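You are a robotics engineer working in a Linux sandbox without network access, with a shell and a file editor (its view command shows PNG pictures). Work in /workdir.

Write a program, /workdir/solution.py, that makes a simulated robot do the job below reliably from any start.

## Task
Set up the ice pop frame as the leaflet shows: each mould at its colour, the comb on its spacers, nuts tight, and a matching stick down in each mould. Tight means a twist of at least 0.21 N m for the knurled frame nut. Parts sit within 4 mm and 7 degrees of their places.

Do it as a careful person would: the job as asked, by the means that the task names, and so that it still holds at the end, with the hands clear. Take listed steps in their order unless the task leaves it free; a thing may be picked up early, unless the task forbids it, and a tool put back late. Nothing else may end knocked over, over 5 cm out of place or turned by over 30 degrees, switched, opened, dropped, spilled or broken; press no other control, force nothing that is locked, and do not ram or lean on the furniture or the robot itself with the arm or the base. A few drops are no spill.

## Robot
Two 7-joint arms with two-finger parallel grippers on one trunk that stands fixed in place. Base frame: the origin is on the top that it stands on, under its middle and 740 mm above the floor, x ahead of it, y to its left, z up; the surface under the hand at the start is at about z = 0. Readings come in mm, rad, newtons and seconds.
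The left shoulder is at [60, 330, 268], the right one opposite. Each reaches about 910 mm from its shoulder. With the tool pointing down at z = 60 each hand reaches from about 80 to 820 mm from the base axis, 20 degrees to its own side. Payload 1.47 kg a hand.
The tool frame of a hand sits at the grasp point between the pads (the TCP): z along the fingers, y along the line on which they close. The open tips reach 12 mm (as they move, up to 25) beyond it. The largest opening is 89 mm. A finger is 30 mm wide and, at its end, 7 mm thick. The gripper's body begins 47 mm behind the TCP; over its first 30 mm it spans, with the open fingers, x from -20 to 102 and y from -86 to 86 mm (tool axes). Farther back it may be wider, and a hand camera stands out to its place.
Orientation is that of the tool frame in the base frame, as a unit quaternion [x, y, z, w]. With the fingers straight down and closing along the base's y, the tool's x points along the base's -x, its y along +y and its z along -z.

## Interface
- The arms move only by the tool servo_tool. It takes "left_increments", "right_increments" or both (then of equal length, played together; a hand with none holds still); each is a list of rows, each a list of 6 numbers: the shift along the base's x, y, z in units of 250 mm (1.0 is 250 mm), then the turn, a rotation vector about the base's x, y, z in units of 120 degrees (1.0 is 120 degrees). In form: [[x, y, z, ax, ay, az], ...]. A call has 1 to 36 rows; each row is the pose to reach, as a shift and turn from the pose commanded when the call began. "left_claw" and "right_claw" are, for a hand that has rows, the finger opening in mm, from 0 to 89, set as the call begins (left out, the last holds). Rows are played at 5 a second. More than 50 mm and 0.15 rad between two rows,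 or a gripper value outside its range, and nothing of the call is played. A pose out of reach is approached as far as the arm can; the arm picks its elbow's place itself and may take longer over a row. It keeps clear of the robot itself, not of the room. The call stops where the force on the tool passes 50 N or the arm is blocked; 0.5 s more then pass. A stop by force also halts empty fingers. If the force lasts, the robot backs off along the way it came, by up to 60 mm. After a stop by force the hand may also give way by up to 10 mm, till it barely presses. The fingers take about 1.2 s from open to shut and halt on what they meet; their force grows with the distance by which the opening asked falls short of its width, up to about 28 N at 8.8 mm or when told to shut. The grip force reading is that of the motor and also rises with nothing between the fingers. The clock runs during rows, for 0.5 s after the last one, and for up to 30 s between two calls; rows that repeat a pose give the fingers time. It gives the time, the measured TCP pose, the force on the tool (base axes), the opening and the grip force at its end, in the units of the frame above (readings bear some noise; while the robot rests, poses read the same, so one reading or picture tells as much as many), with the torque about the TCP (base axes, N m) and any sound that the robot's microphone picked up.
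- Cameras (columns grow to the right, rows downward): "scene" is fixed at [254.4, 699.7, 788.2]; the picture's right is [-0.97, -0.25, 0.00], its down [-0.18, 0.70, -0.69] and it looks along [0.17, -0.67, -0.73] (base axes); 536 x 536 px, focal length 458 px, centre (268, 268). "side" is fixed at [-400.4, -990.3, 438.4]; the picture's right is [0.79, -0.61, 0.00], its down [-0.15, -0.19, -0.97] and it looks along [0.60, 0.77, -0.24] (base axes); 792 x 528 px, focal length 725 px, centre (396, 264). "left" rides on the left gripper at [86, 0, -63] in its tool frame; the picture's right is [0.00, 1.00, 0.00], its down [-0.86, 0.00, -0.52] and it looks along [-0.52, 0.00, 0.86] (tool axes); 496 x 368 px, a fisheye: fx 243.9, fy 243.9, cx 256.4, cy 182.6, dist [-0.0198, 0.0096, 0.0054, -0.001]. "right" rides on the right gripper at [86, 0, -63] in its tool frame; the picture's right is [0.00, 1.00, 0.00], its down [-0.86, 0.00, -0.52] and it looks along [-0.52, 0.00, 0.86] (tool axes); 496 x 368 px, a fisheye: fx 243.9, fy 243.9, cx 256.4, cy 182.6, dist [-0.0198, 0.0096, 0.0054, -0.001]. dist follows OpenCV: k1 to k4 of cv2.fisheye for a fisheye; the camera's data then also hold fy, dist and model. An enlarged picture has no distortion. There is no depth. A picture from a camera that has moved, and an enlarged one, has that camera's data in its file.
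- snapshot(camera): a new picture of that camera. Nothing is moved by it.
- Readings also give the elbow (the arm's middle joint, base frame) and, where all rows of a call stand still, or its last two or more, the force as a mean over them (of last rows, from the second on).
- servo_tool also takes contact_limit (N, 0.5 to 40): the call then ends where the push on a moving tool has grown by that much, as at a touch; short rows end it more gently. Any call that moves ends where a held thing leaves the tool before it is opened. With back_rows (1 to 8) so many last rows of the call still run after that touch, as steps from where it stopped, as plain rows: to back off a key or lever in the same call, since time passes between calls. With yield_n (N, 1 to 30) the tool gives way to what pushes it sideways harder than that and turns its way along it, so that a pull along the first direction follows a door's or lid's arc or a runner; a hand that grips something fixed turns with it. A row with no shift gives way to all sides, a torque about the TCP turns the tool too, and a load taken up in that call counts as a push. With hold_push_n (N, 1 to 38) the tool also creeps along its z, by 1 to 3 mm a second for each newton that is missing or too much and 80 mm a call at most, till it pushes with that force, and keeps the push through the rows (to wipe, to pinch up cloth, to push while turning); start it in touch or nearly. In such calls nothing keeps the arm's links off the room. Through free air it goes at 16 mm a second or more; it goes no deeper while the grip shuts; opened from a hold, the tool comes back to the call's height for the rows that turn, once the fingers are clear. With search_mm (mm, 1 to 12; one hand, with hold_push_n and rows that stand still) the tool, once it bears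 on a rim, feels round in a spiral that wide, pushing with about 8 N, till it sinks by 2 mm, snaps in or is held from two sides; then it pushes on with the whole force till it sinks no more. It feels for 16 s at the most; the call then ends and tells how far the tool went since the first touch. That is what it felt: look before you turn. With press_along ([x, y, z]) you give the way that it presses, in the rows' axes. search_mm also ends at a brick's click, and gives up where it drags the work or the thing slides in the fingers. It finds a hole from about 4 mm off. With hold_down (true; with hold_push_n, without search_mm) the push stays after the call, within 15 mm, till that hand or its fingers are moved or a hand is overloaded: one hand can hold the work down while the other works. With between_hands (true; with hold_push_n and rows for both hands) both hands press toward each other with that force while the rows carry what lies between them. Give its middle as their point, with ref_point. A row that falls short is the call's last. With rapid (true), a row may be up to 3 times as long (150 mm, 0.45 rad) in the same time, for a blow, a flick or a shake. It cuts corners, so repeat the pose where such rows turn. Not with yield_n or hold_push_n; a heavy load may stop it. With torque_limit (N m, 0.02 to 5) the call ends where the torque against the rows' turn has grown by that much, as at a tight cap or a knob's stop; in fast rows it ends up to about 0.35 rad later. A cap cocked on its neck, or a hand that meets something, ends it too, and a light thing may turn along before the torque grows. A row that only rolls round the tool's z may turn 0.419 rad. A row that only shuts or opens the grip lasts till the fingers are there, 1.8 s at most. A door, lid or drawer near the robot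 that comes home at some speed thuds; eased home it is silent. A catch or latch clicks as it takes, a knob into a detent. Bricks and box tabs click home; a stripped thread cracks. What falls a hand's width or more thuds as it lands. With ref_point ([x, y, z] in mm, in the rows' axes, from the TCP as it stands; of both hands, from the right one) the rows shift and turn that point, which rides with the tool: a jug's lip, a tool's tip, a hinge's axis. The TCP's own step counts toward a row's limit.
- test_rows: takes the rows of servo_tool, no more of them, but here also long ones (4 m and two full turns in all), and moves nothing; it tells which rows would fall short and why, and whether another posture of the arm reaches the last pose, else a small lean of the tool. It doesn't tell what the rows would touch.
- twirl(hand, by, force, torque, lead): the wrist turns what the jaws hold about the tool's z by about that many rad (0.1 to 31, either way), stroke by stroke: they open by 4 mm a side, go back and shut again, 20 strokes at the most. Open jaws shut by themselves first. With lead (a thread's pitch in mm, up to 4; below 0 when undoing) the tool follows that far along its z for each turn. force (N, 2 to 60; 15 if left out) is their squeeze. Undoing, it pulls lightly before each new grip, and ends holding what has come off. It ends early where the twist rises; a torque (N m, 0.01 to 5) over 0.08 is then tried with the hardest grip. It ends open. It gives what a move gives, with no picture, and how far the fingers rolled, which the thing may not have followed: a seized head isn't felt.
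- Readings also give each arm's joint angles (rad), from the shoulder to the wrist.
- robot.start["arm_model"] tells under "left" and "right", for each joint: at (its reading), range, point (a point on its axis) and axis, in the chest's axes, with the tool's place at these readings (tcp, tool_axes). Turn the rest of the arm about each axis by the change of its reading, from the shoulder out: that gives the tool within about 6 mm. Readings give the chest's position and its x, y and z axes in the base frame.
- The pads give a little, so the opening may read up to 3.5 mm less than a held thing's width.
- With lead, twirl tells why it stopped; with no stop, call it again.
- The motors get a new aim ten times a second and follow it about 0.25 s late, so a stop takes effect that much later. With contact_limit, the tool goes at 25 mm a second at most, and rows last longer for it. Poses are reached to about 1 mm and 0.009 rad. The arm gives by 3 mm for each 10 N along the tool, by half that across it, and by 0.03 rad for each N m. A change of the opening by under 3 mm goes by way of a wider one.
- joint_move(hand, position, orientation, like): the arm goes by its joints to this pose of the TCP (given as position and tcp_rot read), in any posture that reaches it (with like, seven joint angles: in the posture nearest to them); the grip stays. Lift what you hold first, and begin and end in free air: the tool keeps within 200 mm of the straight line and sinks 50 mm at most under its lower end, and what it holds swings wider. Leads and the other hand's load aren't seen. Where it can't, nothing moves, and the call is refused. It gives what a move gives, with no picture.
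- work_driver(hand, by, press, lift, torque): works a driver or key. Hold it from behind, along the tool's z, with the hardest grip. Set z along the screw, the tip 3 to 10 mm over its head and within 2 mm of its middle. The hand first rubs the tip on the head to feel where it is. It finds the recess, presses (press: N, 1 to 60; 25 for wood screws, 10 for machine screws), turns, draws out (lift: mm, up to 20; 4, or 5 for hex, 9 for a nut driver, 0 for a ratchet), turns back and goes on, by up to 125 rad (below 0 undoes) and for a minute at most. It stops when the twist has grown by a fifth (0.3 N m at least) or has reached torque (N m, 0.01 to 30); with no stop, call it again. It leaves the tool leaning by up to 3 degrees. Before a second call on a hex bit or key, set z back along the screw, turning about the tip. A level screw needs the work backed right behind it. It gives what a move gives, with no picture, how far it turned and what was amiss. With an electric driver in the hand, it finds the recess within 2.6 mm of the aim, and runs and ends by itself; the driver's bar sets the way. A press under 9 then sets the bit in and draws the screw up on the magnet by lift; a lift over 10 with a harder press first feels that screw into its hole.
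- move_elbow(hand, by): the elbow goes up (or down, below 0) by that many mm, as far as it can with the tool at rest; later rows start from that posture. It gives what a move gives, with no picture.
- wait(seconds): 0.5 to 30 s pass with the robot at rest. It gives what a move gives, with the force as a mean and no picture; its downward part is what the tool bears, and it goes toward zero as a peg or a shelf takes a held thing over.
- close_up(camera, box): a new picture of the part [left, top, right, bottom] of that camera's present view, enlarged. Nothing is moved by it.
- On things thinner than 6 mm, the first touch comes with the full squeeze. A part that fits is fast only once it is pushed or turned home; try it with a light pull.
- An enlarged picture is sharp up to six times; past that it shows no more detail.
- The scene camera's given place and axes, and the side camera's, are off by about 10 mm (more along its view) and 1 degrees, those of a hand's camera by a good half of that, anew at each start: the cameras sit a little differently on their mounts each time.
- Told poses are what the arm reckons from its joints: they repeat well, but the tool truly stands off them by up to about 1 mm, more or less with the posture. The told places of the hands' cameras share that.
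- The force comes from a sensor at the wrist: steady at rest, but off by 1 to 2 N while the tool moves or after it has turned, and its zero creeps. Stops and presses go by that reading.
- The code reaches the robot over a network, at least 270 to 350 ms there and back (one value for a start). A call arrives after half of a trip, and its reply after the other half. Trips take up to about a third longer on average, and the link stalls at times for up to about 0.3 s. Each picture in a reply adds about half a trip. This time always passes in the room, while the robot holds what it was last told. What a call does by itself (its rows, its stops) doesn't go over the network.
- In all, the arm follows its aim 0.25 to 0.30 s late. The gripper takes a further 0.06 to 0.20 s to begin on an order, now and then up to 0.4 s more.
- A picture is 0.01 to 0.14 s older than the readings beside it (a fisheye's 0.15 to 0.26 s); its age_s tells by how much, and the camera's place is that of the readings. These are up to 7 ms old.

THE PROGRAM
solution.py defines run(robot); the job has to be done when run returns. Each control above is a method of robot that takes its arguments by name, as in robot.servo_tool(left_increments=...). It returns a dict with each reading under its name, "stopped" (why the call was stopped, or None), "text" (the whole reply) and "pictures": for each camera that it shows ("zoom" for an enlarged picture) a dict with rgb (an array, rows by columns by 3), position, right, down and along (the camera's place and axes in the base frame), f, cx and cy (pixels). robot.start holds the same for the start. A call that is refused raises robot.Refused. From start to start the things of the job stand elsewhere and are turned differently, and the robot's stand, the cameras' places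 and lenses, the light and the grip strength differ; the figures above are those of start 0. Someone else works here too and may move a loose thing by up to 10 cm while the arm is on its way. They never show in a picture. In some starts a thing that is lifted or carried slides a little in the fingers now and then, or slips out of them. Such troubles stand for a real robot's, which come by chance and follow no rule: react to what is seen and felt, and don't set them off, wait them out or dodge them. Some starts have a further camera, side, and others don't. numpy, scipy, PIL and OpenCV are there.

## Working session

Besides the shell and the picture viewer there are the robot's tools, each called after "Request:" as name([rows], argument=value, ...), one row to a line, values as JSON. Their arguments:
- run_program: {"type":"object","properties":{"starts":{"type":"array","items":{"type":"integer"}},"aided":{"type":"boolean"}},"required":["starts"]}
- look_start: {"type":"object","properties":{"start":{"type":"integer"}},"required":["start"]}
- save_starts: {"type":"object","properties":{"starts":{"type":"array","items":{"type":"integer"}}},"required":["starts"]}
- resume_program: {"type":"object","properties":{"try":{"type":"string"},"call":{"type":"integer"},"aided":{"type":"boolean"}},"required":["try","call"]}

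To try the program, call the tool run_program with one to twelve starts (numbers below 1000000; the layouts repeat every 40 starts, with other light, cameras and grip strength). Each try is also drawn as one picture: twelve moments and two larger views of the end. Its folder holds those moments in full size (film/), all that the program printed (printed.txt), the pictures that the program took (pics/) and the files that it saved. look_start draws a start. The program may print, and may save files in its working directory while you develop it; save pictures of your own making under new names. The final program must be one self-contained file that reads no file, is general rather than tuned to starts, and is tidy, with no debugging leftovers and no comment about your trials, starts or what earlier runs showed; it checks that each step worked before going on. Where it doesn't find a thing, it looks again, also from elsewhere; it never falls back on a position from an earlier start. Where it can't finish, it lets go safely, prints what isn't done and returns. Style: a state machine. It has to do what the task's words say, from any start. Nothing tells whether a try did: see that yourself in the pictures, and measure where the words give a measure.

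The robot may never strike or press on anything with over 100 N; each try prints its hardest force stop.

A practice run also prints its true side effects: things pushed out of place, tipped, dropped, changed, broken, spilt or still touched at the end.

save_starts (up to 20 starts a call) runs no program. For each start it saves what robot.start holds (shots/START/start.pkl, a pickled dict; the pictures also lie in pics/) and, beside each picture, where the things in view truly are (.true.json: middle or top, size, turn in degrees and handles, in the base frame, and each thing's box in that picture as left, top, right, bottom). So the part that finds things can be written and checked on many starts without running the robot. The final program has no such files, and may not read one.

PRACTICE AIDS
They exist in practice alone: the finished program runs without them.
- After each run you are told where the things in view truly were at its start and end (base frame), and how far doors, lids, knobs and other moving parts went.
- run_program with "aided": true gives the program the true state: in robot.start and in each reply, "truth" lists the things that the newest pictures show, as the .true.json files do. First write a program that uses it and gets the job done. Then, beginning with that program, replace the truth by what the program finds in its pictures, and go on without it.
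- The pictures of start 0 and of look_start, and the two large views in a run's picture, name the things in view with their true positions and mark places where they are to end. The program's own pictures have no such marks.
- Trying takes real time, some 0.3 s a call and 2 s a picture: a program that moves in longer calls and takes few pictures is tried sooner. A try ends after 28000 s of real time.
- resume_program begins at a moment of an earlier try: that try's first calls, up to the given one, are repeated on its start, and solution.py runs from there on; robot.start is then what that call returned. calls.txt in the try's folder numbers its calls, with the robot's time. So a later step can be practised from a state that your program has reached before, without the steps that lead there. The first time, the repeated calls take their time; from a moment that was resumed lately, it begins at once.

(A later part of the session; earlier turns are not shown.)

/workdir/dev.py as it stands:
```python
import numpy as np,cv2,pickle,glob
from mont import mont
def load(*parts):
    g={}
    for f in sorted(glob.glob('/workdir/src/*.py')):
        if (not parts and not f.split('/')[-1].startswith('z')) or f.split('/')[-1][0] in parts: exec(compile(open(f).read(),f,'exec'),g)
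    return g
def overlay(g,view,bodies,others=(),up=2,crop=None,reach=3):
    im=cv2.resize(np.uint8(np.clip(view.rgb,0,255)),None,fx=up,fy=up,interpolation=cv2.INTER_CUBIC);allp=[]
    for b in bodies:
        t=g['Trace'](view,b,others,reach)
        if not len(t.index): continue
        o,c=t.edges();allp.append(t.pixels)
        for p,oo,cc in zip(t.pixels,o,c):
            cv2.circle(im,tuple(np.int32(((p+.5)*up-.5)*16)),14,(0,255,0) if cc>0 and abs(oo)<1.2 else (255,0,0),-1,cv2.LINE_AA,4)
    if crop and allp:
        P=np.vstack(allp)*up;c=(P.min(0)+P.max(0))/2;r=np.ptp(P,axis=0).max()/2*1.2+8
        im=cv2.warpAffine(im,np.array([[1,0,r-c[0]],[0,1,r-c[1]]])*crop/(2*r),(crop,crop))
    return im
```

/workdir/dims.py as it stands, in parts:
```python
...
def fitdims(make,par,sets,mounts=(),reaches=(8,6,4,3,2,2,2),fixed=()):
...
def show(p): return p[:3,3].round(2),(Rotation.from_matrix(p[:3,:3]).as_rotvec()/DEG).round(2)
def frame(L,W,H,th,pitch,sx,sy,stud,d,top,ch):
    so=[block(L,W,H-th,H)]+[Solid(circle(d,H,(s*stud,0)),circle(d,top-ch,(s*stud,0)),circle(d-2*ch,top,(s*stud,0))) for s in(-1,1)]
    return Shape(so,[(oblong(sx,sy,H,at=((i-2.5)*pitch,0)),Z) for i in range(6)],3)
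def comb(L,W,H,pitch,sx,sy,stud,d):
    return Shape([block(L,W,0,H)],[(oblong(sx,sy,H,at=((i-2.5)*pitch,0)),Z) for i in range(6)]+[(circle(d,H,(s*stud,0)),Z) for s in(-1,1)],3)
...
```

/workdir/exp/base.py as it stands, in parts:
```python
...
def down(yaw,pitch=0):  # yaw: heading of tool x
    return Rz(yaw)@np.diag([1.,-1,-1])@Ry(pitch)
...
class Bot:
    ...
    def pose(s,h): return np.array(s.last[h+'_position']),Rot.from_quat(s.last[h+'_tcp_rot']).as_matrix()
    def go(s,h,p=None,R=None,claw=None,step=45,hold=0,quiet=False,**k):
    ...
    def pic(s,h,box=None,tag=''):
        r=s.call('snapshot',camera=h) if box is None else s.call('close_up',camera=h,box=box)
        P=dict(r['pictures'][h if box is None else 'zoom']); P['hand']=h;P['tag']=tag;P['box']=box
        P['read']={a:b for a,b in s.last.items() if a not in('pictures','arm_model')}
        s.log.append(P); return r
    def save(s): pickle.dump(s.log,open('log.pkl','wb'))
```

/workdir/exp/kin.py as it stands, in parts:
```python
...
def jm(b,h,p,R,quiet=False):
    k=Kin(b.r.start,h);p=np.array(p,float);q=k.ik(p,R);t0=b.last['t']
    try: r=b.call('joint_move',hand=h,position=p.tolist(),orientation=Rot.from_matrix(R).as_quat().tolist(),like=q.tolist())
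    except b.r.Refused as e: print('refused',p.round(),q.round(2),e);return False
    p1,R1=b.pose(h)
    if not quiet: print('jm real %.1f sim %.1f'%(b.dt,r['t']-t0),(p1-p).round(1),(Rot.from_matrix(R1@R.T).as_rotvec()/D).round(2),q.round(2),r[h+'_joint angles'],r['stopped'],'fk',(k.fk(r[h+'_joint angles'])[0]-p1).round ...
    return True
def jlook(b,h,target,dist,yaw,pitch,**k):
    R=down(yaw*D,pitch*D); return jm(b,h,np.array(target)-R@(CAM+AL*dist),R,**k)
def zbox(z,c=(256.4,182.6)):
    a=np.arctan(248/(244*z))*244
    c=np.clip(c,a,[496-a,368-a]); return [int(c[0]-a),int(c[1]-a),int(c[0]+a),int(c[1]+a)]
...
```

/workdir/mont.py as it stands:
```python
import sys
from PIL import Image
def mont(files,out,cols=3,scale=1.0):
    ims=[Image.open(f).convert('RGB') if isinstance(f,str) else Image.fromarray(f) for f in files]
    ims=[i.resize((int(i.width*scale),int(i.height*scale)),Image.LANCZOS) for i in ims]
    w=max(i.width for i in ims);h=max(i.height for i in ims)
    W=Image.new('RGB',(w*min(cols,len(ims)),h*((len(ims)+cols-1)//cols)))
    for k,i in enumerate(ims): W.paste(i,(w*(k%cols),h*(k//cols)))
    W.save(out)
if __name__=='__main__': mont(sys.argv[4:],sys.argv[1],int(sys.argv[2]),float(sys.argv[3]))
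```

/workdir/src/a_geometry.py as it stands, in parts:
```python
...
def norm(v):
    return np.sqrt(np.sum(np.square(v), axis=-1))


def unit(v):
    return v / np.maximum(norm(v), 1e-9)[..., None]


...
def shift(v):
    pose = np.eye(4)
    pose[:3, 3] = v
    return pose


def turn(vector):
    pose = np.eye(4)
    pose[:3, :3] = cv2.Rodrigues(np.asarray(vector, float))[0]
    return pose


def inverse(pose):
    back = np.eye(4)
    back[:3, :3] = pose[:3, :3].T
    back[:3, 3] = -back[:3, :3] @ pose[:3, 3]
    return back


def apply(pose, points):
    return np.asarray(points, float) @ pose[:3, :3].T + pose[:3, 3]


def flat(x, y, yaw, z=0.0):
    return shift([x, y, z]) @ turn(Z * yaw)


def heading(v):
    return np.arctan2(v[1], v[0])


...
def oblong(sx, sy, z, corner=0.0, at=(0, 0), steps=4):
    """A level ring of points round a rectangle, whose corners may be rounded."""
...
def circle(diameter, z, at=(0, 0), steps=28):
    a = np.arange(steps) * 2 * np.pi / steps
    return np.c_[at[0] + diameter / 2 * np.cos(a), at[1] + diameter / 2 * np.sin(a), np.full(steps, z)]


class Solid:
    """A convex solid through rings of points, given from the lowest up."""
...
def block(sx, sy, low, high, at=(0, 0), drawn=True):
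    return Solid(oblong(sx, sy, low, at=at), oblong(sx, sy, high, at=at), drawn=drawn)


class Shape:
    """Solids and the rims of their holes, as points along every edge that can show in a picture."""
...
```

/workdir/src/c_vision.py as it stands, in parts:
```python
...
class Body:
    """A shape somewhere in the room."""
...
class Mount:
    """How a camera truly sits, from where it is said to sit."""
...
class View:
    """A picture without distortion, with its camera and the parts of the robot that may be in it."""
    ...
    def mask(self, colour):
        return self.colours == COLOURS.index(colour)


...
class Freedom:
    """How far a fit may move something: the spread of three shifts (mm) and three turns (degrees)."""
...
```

View /workdir/v/a.png

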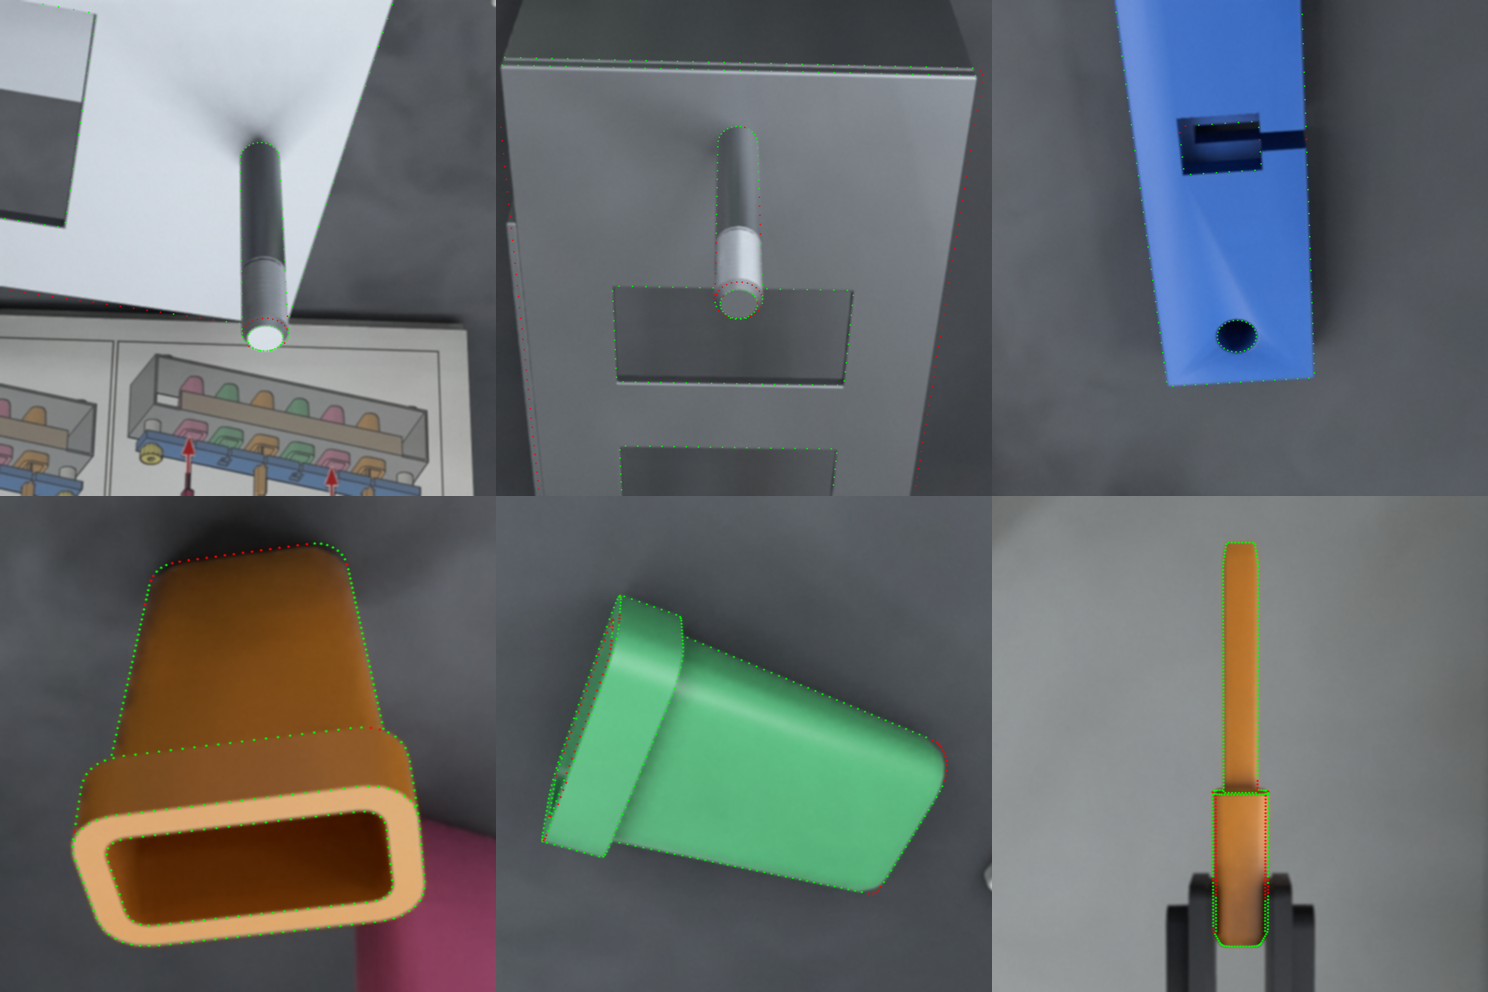

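```bash
cd /workdir
cat exp/base.py exp/kin.py - > solution.py <<'E'
def run(robot):
    b=Bot(robot); L,R='left','right';W=[60,0,452,345]
    try:
        b.log.append({'tag':'start','start':robot.start})
        for h in(L,R):
            p=b.pose(h)[0];b.go(h,[p[0],p[1],400],down(180*D,25*D),quiet=True);b.pic(h,W,'first')
        jm(b,R,[250,-150,420],down(45*D,15*D),quiet=True);b.pic(R,W,'survey')
        for az in(-35,-5,25):
            jm(b,L,[60+400*np.cos(az*D),330+400*np.sin(az*D),400],down(az*D,20*D),quiet=True);b.pic(L,W,'survey')
        jm(b,R,[290,0,400],down(55*D,20*D),quiet=True);b.pic(R,W,'survey')
        if robot.start['left_position'][0]==454.1:
            jm(b,R,[200,-520,330],down(0*D),quiet=True)
            for tag,T,dist,z,ang in(('leaflet',[600,-80,130],400,1.6,((180,-10),(140,10),(200,20))),('rack',[360,235,10],330,2.5,((0,31),(90,0),(-20,0))),('nut',[190,255,10],200,6,((-45,31),(0,0),(-20,-35)))):
                for yaw,pitch in ang:
                    if jlook(b,L,T,dist,yaw,pitch,quiet=True): b.pic(L,zbox(z),tag)
    finally: b.save()
E
```

```text
(no output)
```

Request:
run_program(starts=[0,21,39])

```text
start 0: the program ran to its end; ended at 51 s after 30 calls; force stops 0; side effects: pop mould is still touched; picture: runs/008_start0/film.png
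truly, at the start (base frame, mm): ice pop frame middle [396.0, -80.0, 65.0], turned -102.0 degrees; orange pop mould middle [505.0, 233.0, 42.0], turned 9.0 degrees; pink pop mould middle [317.0, 175.0, 50.0], turned -90.0 degrees; green pop mould middle [283.0, 400.0, 13.0], turned -83.0 degrees; orange pop mould middle [317.0, 235.0, 50.0], turned -90.0 degrees; green pop mould middle [403.0, 175.0, 50.0], turned -90.0 degrees; pink pop mould middle [587.0, 281.0, 42.0], turned 158.0 degrees; orange pop stick middle [356.0, -421.0, 62.0], turned -96.0 degrees; pink pop stick middle [421.0, -380.0, 62.0], turned -96.0 degrees; green pop stick middle [416.0, -428.0, 62.0], turned -96.0 degrees; orange pop stick middle [427.0, -332.0, 62.0], turned -96.0 degrees; green pop stick middle [367.0, -326.0, 62.0], turned -96.0 degrees; pink pop stick middle [362.0, -374.0, 62.0], turned -96.0 degrees; stick comb middle [203.0, -82.0, 6.0], turned -86.0 degrees; spacer middle [230.0, 174.0, 11.0], turned -50.0 degrees; spacer middle [274.0, -171.0, 11.0], turned -34.0 degrees
truly, at the end (base frame, mm): ice pop frame middle [396.0, -80.0, 65.0], turned -102.0 degrees; orange pop mould middle [505.0, 233.0, 42.0], turned 9.0 degrees; pink pop mould middle [318.0, 175.0, 50.0], turned -90.0 degrees; green pop mould middle [283.0, 400.0, 13.0], turned -83.0 degrees; orange pop mould middle [318.0, 235.0, 50.0], turned -90.0 degrees; green pop mould middle [405.0, 175.0, 50.0], turned -90.0 degrees; pink pop mould middle [587.0, 281.0, 42.0], turned 158.0 degrees; orange pop stick middle [356.0, -421.0, 62.0], turned -96.0 degrees; pink pop stick middle [421.0, -380.0, 62.0], turned -96.0 degrees; green pop stick middle [416.0, -428.0, 62.0], turned -96.0 degrees; orange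 pop stick middle [427.0, -332.0, 62.0], turned -96.0 degrees; green pop stick middle [367.0, -326.0, 62.0], turned -96.0 degrees; pink pop stick middle [362.0, -374.0, 62.0], turned -96.0 degrees; stick comb middle [203.0, -82.0, 6.0], turned -86.0 degrees; spacer middle [230.0, 174.0, 11.0], turned -50.0 degrees; spacer middle [274.0, -171.0, 11.0], turned -34.0 degrees
refused [546. -35. 426.] [ 0.65  0.7   0.    0.52 -0.01  2.08  3.09] it found no way there; nothing moved
refused [583. -86. 434.] [ 0.56  0.76  0.    0.5   0.27  2.05 -2.14] it found no way there; nothing moved
refused [161. 284. 112.] [-2.16 -2.58  0.    3.31  0.47  2.92 -2.52] it found no way there; nothing moved

start 21: the program ran to its end; ended at 22 s after 14 calls; force stops 0; side effects: none; picture: runs/008_start21/film.png
truly, at the start (base frame, mm): ice pop frame middle [402.0, 115.0, 65.0], turned -144.0 degrees; orange pop mould middle [687.0, 301.0, 42.0], turned -42.0 degrees; pink pop mould middle [516.0, 353.0, 50.0], turned -134.0 degrees; green pop mould middle [700.0, 501.0, 42.0], turned -18.0 degrees; orange pop mould middle [558.0, 396.0, 50.0], turned -134.0 degrees; green pop mould middle [578.0, 294.0, 50.0], turned -134.0 degrees; pink pop mould middle [766.0, 422.0, 42.0], turned -76.0 degrees; orange pop stick middle [139.0, -121.0, 62.0], turned -154.0 degrees; pink pop stick middle [209.0, -154.0, 62.0], turned -154.0 degrees; green pop stick middle [166.0, -175.0, 62.0], turned -154.0 degrees; orange pop stick middle [252.0, -133.0, 62.0], turned -154.0 degrees; green pop stick middle [226.0, -79.0, 62.0], turned -154.0 degrees; pink pop stick middle [183.0, -100.0, 62.0], turned -154.0 degrees; stick comb middle [284.0, 262.0, 6.0], turned 71.0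 degrees; spacer middle [409.0, 429.0, 11.0], turned -18.0 degrees; spacer middle [80.0, 153.0, 11.0], turned -48.0 degrees
truly, at the end (base frame, mm): ice pop frame middle [402.0, 115.0, 65.0], turned -144.0 degrees; orange pop mould middle [687.0, 301.0, 42.0], turned -42.0 degrees; pink pop mould middle [516.0, 353.0, 50.0], turned -134.0 degrees; green pop mould middle [700.0, 501.0, 42.0], turned -18.0 degrees; orange pop mould middle [558.0, 396.0, 50.0], turned -134.0 degrees; green pop mould middle [578.0, 294.0, 50.0], turned -134.0 degrees; pink pop mould middle [766.0, 422.0, 42.0], turned -76.0 degrees; orange pop stick middle [139.0, -121.0, 62.0], turned -154.0 degrees; pink pop stick middle [209.0, -154.0, 62.0], turned -154.0 degrees; green pop stick middle [166.0, -175.0, 62.0], turned -154.0 degrees; orange pop stick middle [252.0, -133.0, 62.0], turned -154.0 degrees; green pop stick middle [226.0, -79.0, 62.0], turned -154.0 degrees; pink pop stick middle [183.0, -100.0, 62.0], turned -154.0 degrees; stick comb middle [284.0, 262.0, 6.0], turned 71.0 degrees; spacer middle [409.0, 429.0, 11.0], turned -18.0 degrees; spacer middle [80.0, 153.0, 11.0], turned -48.0 degrees

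start 39: the program ran to its end; ended at 19 s after 14 calls; force stops 0; side effects: none; picture: runs/008_start39/film.png
truly, at the start (base frame, mm): ice pop frame middle [399.0, -231.0, 65.0], turned -102.0 degrees; orange pop mould middle [391.0, 96.0, 50.0], turned -75.0 degrees; pink pop mould middle [323.0, 16.0, 50.0], turned -75.0 degrees; green pop mould middle [292.0, 132.0, 50.0], turned -75.0 degrees; orange pop mould middle [308.0, 74.0, 50.0], turned -75.0 degrees; green pop mould middle [406.0, 38.0, 50.0], turned -75.0 degrees; pink pop mould middle [375.0, 154.0, 50.0], turned -75.0 degrees; orange pop stick middle [272.0, -588.0, 62.0], turned -94.0 degrees; pink pop stick middle [335.0, -543.0, 62.0], turned -94.0 degrees; green pop stick middle [332.0, -591.0, 62.0], turned -94.0 degrees; orange pop stick middle [338.0, -496.0, 62.0], turned -94.0 degrees; green pop stick middle [278.0, -492.0, 62.0], turned -94.0 degrees; pink pop stick middle [275.0, -540.0, 62.0], turned -94.0 degrees; stick comb middle [239.0, -250.0, 6.0], turned -87.0 degrees; spacer middle [108.0, -103.0, 11.0], turned 126.0 degrees; spacer middle [118.0, -412.0, 11.0], turned 115.0 degrees
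truly, at the end (base frame, mm): ice pop frame middle [399.0, -231.0, 65.0], turned -102.0 degrees; orange pop mould middle [391.0, 96.0, 50.0], turned -75.0 degrees; pink pop mould middle [323.0, 16.0, 50.0], turned -75.0 degrees; green pop mould middle [292.0, 132.0, 50.0], turned -75.0 degrees; orange pop mould middle [308.0, 74.0, 50.0], turned -75.0 degrees; green pop mould middle [406.0, 38.0, 50.0], turned -75.0 degrees; pink pop mould middle [375.0, 154.0, 50.0], turned -75.0 degrees; orange pop stick middle [272.0, -588.0, 62.0], turned -94.0 degrees; pink pop stick middle [335.0, -543.0, 62.0], turned -94.0 degrees; green pop stick middle [332.0, -591.0, 62.0], turned -94.0 degrees; orange pop stick middle [338.0, -496.0, 62.0], turned -94.0 degrees; green pop stick middle [278.0, -492.0, 62.0], turned -94.0 degrees; pink pop stick middle [275.0, -540.0, 62.0], turned -94.0 degrees; stick comb middle [239.0, -250.0, 6.0], turned -87.0 degrees; spacer middle [108.0, -103.0, 11.0], turned 126.0 degrees; spacer middle [118.0, -412.0, 11.0], turned 115.0 degrees
```

```bash
cd /workdir; ls -ld --time-style=full-iso runs/0{08,09,10}*/{solution.py,log.pkl}; python3 mont.py v/a.png 7 .57 $(for d in $(ls -d runs/*|tail -3); do ls $d/pics/*.png | grep -v 000_ | head -7; done; ls runs/008_start0/pics/*.png | tail -9 | sed '3d;6d')
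```

```text
-rw-r--r-- 1 agent agent 12826954 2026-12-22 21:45:51.287286394 +0000 runs/008_start0/log.pkl
-rw-r--r-- 1 agent agent     6199 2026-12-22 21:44:31.269195745 +0000 runs/008_start0/solution.py
-rw-r--r-- 1 agent agent  8391444 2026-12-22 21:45:09.897084323 +0000 runs/008_start21/log.pkl
-rw-r--r-- 1 agent agent     6199 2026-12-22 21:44:31.019976180 +0000 runs/008_start21/solution.py
-rw-r--r-- 1 agent agent  8391446 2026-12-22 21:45:08.027284812 +0000 runs/008_start39/log.pkl
-rw-r--r-- 1 agent agent     6199 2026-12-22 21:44:32.272590335 +0000 runs/008_start39/solution.pyls: cannot access 'runs/009*/solution.py': No such file or directory
ls: cannot access 'runs/009*/log.pkl': No such file or directory
ls: cannot access 'runs/010*/solution.py': No such file or directory
ls: cannot access 'runs/010*/log.pkl': No such file or directory
```

View /workdir/v/a.png

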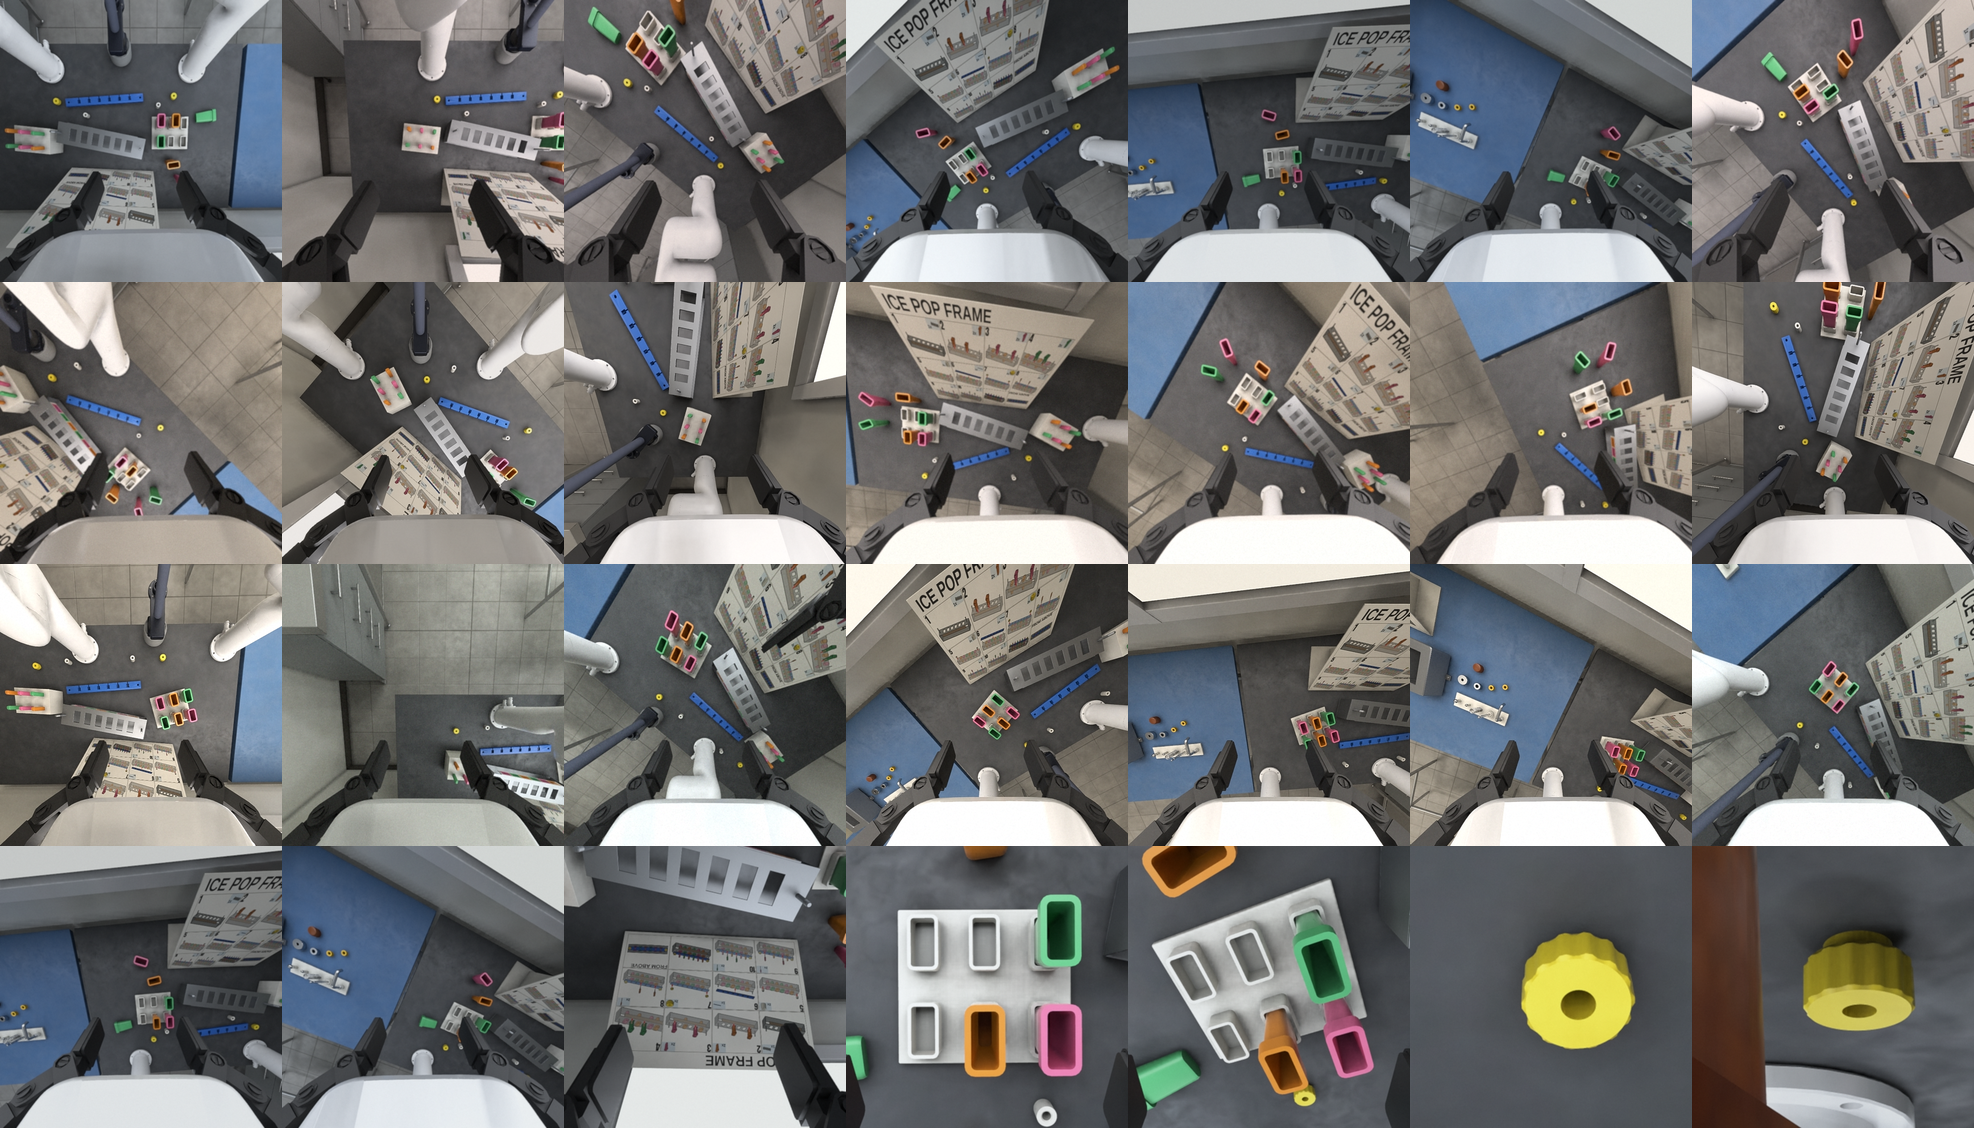

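```bash
cd /workdir; cat > d3.py <<'E'
from dims import *
M={h:Mount() for h in HANDS};M['left'].pose=pickle.load(open('exp/mountL0.pkl','rb'))
logs={k:pickle.load(open(f'runs/00{k}_start0/log.pkl','rb')) for k in(5,7,8)}
def V(k,*t):
    out=[]
    for p in logs[k]:
        if p['tag'] in t:
            v=View(p,M[p['hand']]);v.p=p;out.append(v)
    return out
def hit(v,uv,n=Z,d=0):
    r=v.pose[:3,:3]@np.r_[(np.array(uv)-v.centre)/v.f,1];e=v.pose[:3,3];return e+r*(d-n@e)/(n@r)
fp=dict(L=372,W=90,H=80,th=3,pitch=48,sx=27.6,sy=51.6,stud=170,d=8,top=130,ch=1);F=Body(frame(**fp),flat(396.6,-80,-102*DEG));fv=V(5,'frame','stud','slot')
fitdims(frame,fp,[(F,fv,ON_TABLE)],[M['left']],fixed=('pitch','top'),reaches=(5,4,3,2,2,2));print(show(M['left'].pose),show(F.pose))
cp=dict(L=368,W=36,H=12,pitch=48,sx=12.5,sy=19.5,stud=170,d=9.4);C=Body(comb(**cp),flat(203.3,-82,-86.4*DEG),'blue')
fitdims(comb,cp,[(C,V(5,'comb'),ON_TABLE)],[],fixed=('L','pitch'),reaches=(6,4,3,3,2,2));print(show(C.pose))
C.pose=flat(203.3,-82,-86.4*DEG);sv=V(8,'first','survey');rv=[v for v in sv if v.mount is M['right']]
fit(rv,[Freedom(F,[0]*6),Freedom(C,[0]*6)],mounts=[Freedom(M['right'],(5,5,8,.6,.6,.6),np.eye(4))],reaches=(6,4,3,2,2));print(show(M['right'].pose))
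v=sv[3];a=hit(v,(200,212));b=hit(v,(331.6,135));u=unit(b-a);c=hit(v,(52.6,65),u,u@a);print(a,b,c,norm(b-a),norm(c-a))
def leaflet(W,back,H,z0):
    ring=lambda y,z:oblong(W,2,z,at=(0,y))
    return Shape([Solid(ring(0,z0),ring(back,H))],[],8)
lp=dict(W=norm(b-a),back=norm((c-a)[:2]),H=c[2],z0=1.);Lf=Body(leaflet(**lp),flat(*((a+b)/2)[:2],heading(u)));lv=sv[2:]+V(8,'leaflet')+V(5,'frame')
fitdims(leaflet,lp,[(Lf,lv,ON_TABLE)]);print(show(Lf.pose))
def rack(L,W,h,cx,cy,c,top,px,py,ix,iy):
    at=[(i*px,j*py) for i in(-1,0,1) for j in(-.5,.5)]
    return Shape([block(L,W,0,h)]+[Solid(oblong(cx,cy,h,c,a,2),oblong(cx,cy,top,c,a,2)) for a in at],[(oblong(ix,iy,top,4,a,2),Z) for a in at],3)
rp=dict(L=176,W=156,h=6,cx=31,cy=55,c=7,top=22,px=60,py=86,ix=23,iy=47);Rk=Body(rack(**rp),flat(360,235,-90*DEG));kv=V(8,'rack')
fitdims(rack,rp,[(Rk,kv,ON_TABLE)],fixed=('px','py'));print(show(Rk.pose))
def holder(L,W,H): return Shape([block(L,W,0,H)],[],3)
hp=dict(L=136,W=96,H=75);Hd=Body(holder(**hp),flat(391.5,-377,-96.3*DEG));hv=V(7,'sticks')+V(5,'frame')+sv[:4]
fitdims(holder,hp,[(Hd,hv,(1,1,0,0,0,.3))],reaches=(12,8,6,4,3,2,2));print(show(Hd.pose))
def nut(d,H,z,boss,hole): return Shape([Solid(circle(d,z),circle(d,H)),Solid(circle(boss,0),circle(boss,z))],[(circle(hole,H),Z)],1)
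nv=V(8,'nut');yy,xx=np.nonzero(nv[0].mask('yellow'));p=hit(nv[0],(xx.mean(),yy.mean()),Z,12);npar=dict(d=28,H=18,z=6,boss=18,hole=9);N=Body(nut(**npar),flat(p[0],p[1],0),'yellow')
fitdims(nut,npar,[(N,nv,ON_TABLE)],reaches=(20,12,8,6,4,3,3));print(show(N.pose))
for uv in((110,72),(108,300),(440,72)): print('table',hit(sv[1],uv))
for uv in((385,77),(408,365),(20,370)): print('table',hit(sv[0],uv))
pickle.dump({h:M[h].pose for h in HANDS},open('exp/mounts0.pkl','wb'))
im=overlay(g,sv[4],[Lf]);im2=overlay(g,sv[1],[Hd])
mont([overlay(g,sv[3],[Lf]),overlay(g,kv[0],[Rk]),overlay(g,hv[0],[Hd]),overlay(g,nv[1],[N],crop=992),im,im2],'v/a.png',3,.5)
E
python3 d3.py
```

```text
{'L': '371.79±0.12', 'W': '90.37±0.06', 'H': '79.62±0.09', 'th': '3.10±0.10', 'sx': '27.55±0.04', 'sy': '51.68±0.06', 'stud': '169.92±0.05', 'd': '7.81±0.04', 'ch': '0.86±0.03'} med 0.24
(array([ 0.49,  2.73, -8.22]), array([0.06, 0.46, 0.39])) (array([397.03, -80.08,  -0.  ]), array([  -0.  ,   -0.  , -101.97]))
{'W': '36.02±0.06', 'H': '11.28±0.16', 'sx': '13.00±0.12', 'sy': '17.00±0.14', 'stud': '170.11±0.07', 'd': '9.50±0.07'} med 0.12
(array([203.12, -82.03,   0.  ]), array([  0.  ,   0.  , -86.56]))
(array([-0.73, -0.02, 16.9 ]), array([1.07, 0.16, 0.02]))
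[557.05974896 137.82244865   0.        ] [ 5.10977476e+02 -2.54924444e+02 -5.68434189e-14] [667.33424674 124.88358243 299.98422177] 395.44114280260305 319.87249402118516
{'W': '402.04±0.68', 'back': '121.16±0.80', 'H': '290.07±0.79', 'z0': '5.02±0.84'} med 0.27
(array([543.69, -63.44,   0.  ]), array([  0.  ,   0.  , -93.21]))
{'L': '181.38±0.15', 'W': '161.78±0.14', 'h': '3.97±0.26', 'cx': '27.53±0.10', 'cy': '53.41±0.13', 'c': '3.48±0.24', 'top': '23.18±0.22', 'ix': '27.30±0.11', 'iy': '49.87±0.15'} med 0.98
(array([359.68, 234.51,   0.  ]), array([  0.  ,  -0.  , -90.14]))
{'L': '151.27±0.21', 'W': '111.32±0.14', 'H': '73.04±0.23'} med 0.22
(array([ 391.  , -376.88,   -0.  ]), array([ -0.  ,  -0.  , -96.23]))
{'d': '27.58±0.07', 'H': '17.78±0.08', 'z': '5.92±0.08', 'boss': '18.20±0.15', 'hole': '8.39±0.11'} med 1.22
(array([188.34, 246.65,  -0.  ]), array([-0.  , -0.  ,  0.95]))
table [-4.33012090e+01 -7.19876006e+02  5.68434189e-14]
table [ 547.05146726 -763.63795946    0.        ]
table [-4.62377108e+01  1.16656000e+02 -5.68434189e-14]
table [-4.70976931e+01  4.58742674e+02  5.68434189e-14]
table [ 7.67982257e+02  5.91678773e+02 -5.68434189e-14]
table [ 768.59551669 -614.07479499    0.        ]
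```

View /workdir/v/a.png

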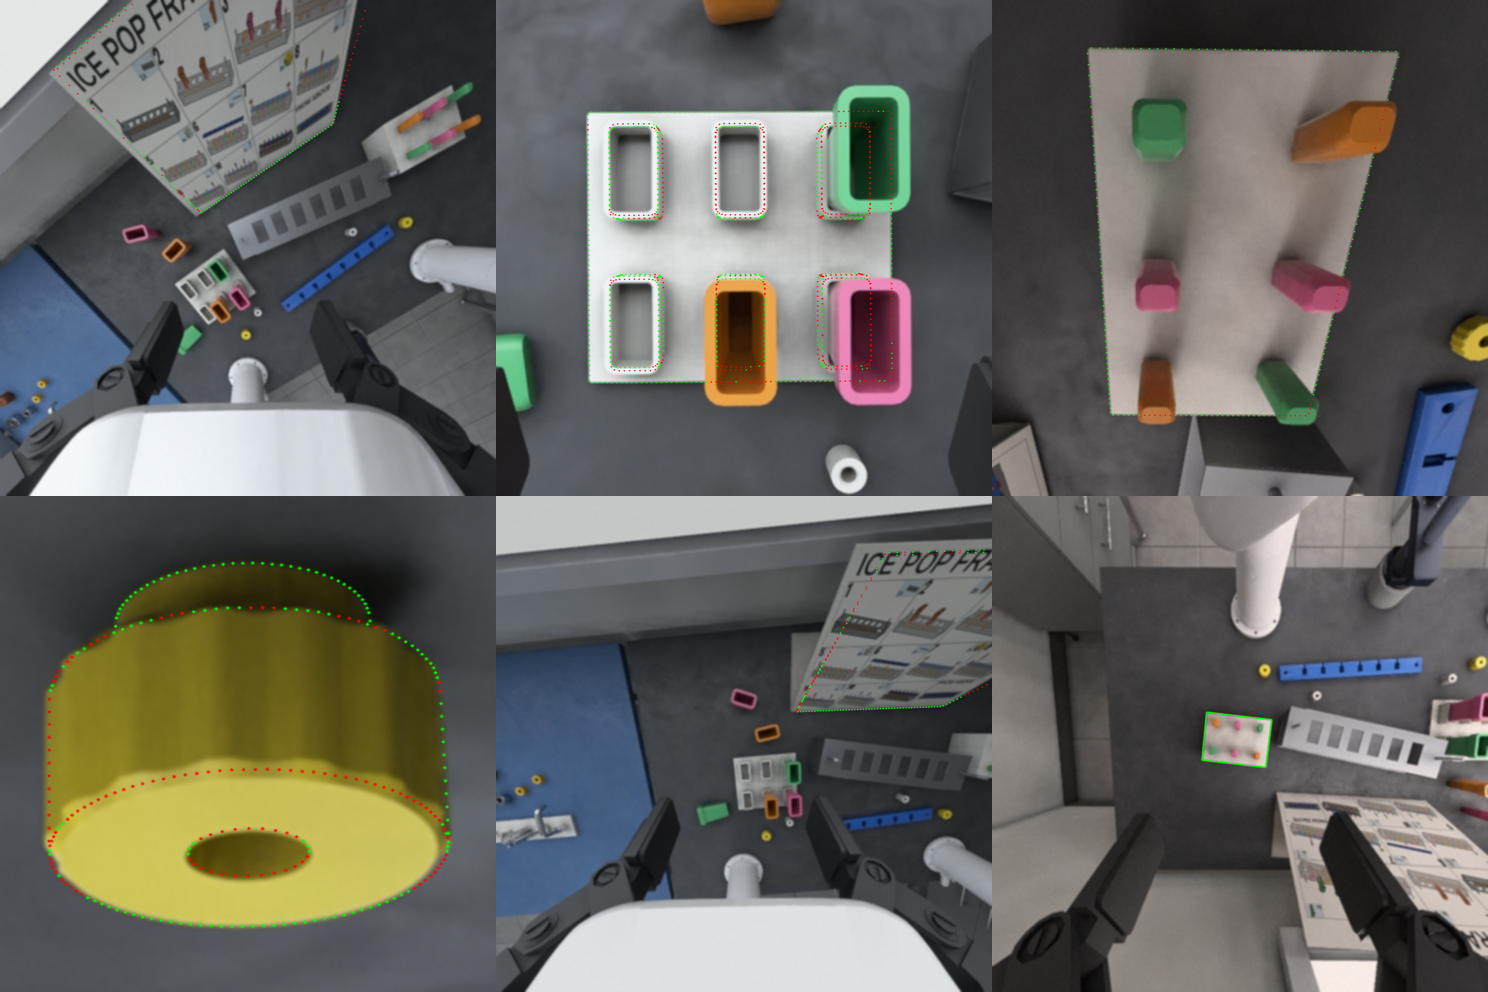

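```bash
cd /workdir; sed -n '1,11p' d3.py > d4.py; cat >> d4.py <<'E'
for h,p in pickle.load(open('exp/mounts0.pkl','rb')).items(): M[h].pose=p
def tri(*obs):
    A=np.zeros((3,3));b=np.zeros(3)
    for v,uv in obs:
        r=unit(v.pose[:3,:3]@np.r_[(np.array(uv)-v.centre)/v.f,1]);P=np.eye(3)-np.outer(r,r);A+=P;b+=P@v.pose[:3,3]
    return np.linalg.solve(A,b)
def tool(p,h=None):
    h=h or p['hand'];T=shift(p['read'][h+'_position']);T[:3,:3]=Rotation.from_quat(p['read'][h+'_tcp_rot']).as_matrix();return T
sv=V(8,'first','survey');c=tri((sv[3],(51,72)),(sv[4],(360,48)));print(c,'foot',hit(sv[4],(296,137)),hit(sv[4],(297,215)))
def leaflet(W,back,H,z0):
    ring=lambda y,z:oblong(W,2,z,at=(0,y))
    return Shape([Solid(ring(0,z0),ring(back,H))],[],8)
lp=dict(W=408,back=c[0]-553,H=c[2],z0=3.);Lf=Body(leaflet(**lp),flat(541,-62,-93.2*DEG));lv=sv[2:]+V(8,'leaflet')+V(5,'frame')
fitdims(leaflet,lp,[(Lf,lv,ON_TABLE)]);print(show(Lf.pose))
def rack(L,W,h,cx,cy,c,top,px,py,ix,iy):
    at=[(i*px,j*py) for i in(-1,0,1) for j in(-.5,.5)]
    return Shape([block(L,W,0,h)],[(oblong(ix,iy,top,4,a,2),Z) for a in at]+[(oblong(cx,cy,top,c,a,2),Z) for a in at],3)
rp=dict(L=180,W=160,h=8,cx=31,cy=55,c=7,top=28,px=60,py=86,ix=23,iy=47);Rk=Body(rack(**rp),flat(360,235,-90*DEG));kv=V(8,'rack')
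fitdims(rack,rp,[(Rk,kv,ON_TABLE)],fixed=('px','py'),reaches=(4,3,3,2,2));print(show(Rk.pose))
def finger(w,fx,c,tip,t0,t1,px,pt,bx,bt,b1):
    # rings lie in planes of constant tool y; built along z then turned
    so=[];e=-30+np.sqrt(55**2-((w-18)/2)**2)
    for s in(1,-1):
        Rm=turn(X*-np.pi/2) if s>0 else turn(Z*np.pi)@turn(X*-np.pi/2)
        sl=lambda sx,end,cc,a,b:Solid(*[apply(Rm,oblong(sx,40,w/2+z,cc,(0,20-end),3)) for z in(a,b)])
        so+=[sl(fx,e+tip,c,t0,t1),sl(px,e+pt,c,0,t0),sl(bx,e-bt,6,t1,b1)]
    return Shape(so,[],1)
par=dict(fx=30,c=5,tip=0,t0=1,t1=7,px=29,pt=-.7,bx=16,bt=10,b1=14)
out=[]
for v in V(7,'own'):
    w=v.p['read']['left_gripper_width'];mk=lambda **k:finger(w,**k);q=dict(par);T=tool(v.p);B=Body(mk(**q),T)
    fit([v],[Freedom(B,(3,3,3,0,0,0))],reaches=(8,6,4,3,2));fitdims(mk,q,[(B,[v],(3,3,3,0,0,0))],fixed=('fx','tip','px','bx'),reaches=(4,3,2,2));print(w,(inverse(T)@B.pose)[:3,3].round(2));out.append(overlay(g,v,[B]))
for v in V(7,'nut_own')+V(7,'nut')[1:2]:
    w=v.p['read']['right_gripper_width'];mk=lambda **k:finger(w,**k);q=dict(par);T=tool(v.p);B=Body(mk(**q),T)
    fit([v],[Freedom(B,(3,3,3,0,0,0))],reaches=(25,15,8,6,4,3,2));print('right',w,(inverse(T)@B.pose)[:3,3].round(2));out.append(overlay(g,v,[B]))
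print(show(inverse(tool(v.p))@v.told),(inverse(tool(v.p))@v.told).round(4))
for vv,uv in((sv[1],(109,71)),(sv[1],(126,320)),(sv[1],(200,373)),(sv[4],(127,147)),(sv[4],(165,310)),(sv[4],(100,412))): print('table',hit(vv,uv).round())
print('wall',hit(sv[1],(58,137),Z,-740+80).round(),hit(sv[1],(78,293),Z,-740+80).round(),hit(sv[1],(70,145),Z,-740).round(),hit(sv[1],(86,280),Z,-740).round())
print('sill',[hit(sv[4],uv,X,x).round() for x in(800,) for uv in((200,84),(200,55),(200,38))],[hit(sv[3],uv,X,x).round() for x in(800,) for uv in((20,142),)], hit(sv[1],(330,443),X,800).round())
mont(out+[overlay(g,sv[4],[Lf])],'v/a.png',3,.5)
E
python3 d4.py
```

```text
[708.39236856 142.64659773 262.0403242 ] foot [747.97374065 139.50093232   0.        ] [5.54783596e+02 1.44079791e+02 5.68434189e-14]
{'W': '407.73±0.55', 'back': '151.85±0.59', 'H': '264.18±0.49', 'z0': '6.76±0.69'} med 0.13
(array([543.04, -63.05,   0.  ]), array([  0.  ,   0.  , -93.21]))
{'L': '180.64±0.12', 'W': '160.80±0.12', 'h': '5.43±0.27', 'cx': '30.37±0.08', 'cy': '54.66±0.13', 'c': '5.76±0.19', 'top': '28.92±0.23', 'ix': '22.82±0.07', 'iy': '47.22±0.11'} med 0.3
(array([360.12, 234.8 ,   0.  ]), array([ -0.  ,  -0.  , -90.13]))
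{'c': '5.36±0.28', 't0': '1.34±0.07', 't1': '7.20±0.07', 'pt': '-1.68±0.25', 'bt': '10.15±0.24', 'b1': '13.91±0.08'} med 0.61
20.1 [-0.51  0.26  1.95]
{'c': '4.15±0.21', 't0': '1.88±0.05', 't1': '7.44±0.07', 'pt': '0.09±0.10', 'bt': '9.19±0.16', 'b1': '13.67±0.08'} med 0.76
59.8 [-0.16  0.43  0.22]
{'c': '4.00±0.25', 't0': '1.70±0.09', 't1': '7.43±0.09', 'pt': '-1.29±0.15', 'bt': '10.47±0.16', 'b1': '13.66±0.09'} med 0.85
88.7 [-0.12  0.45 -0.3 ]
right 0.0 [-6.92  0.08  6.07]
right 50.0 [ 1.43 -0.44  1.85]
(array([ 86.6 ,   0.12, -63.1 ]), array([-24.51, -24.39,  87.66])) [[-1.10000e-03 -8.55400e-01 -5.17900e-01  8.65997e+01]
 [ 1.00000e+00 -1.90000e-03  9.00000e-04  1.20800e-01]
 [-1.70000e-03 -5.17900e-01  8.55400e-01 -6.31006e+01]
 [ 0.00000e+00  0.00000e+00  0.00000e+00  1.00000e+00]]
table [ -45. -722.    0.]
table [ 606. -715.    0.]
table [ 765. -507.    0.]
table [764. 576.   0.]
table [310. 561.   0.]
table [-46. 856.   0.]
wall [ -300. -1554.  -660.] [  687. -1510.  -660.] [ -300. -1562.  -740.] [  612. -1525.  -740.]
sill [array([800., 350., 113.]), array([800., 336., 165.]), array([800., 330., 189.])] [array([800., 304., 149.])] [ 800. -197.  157.]
```

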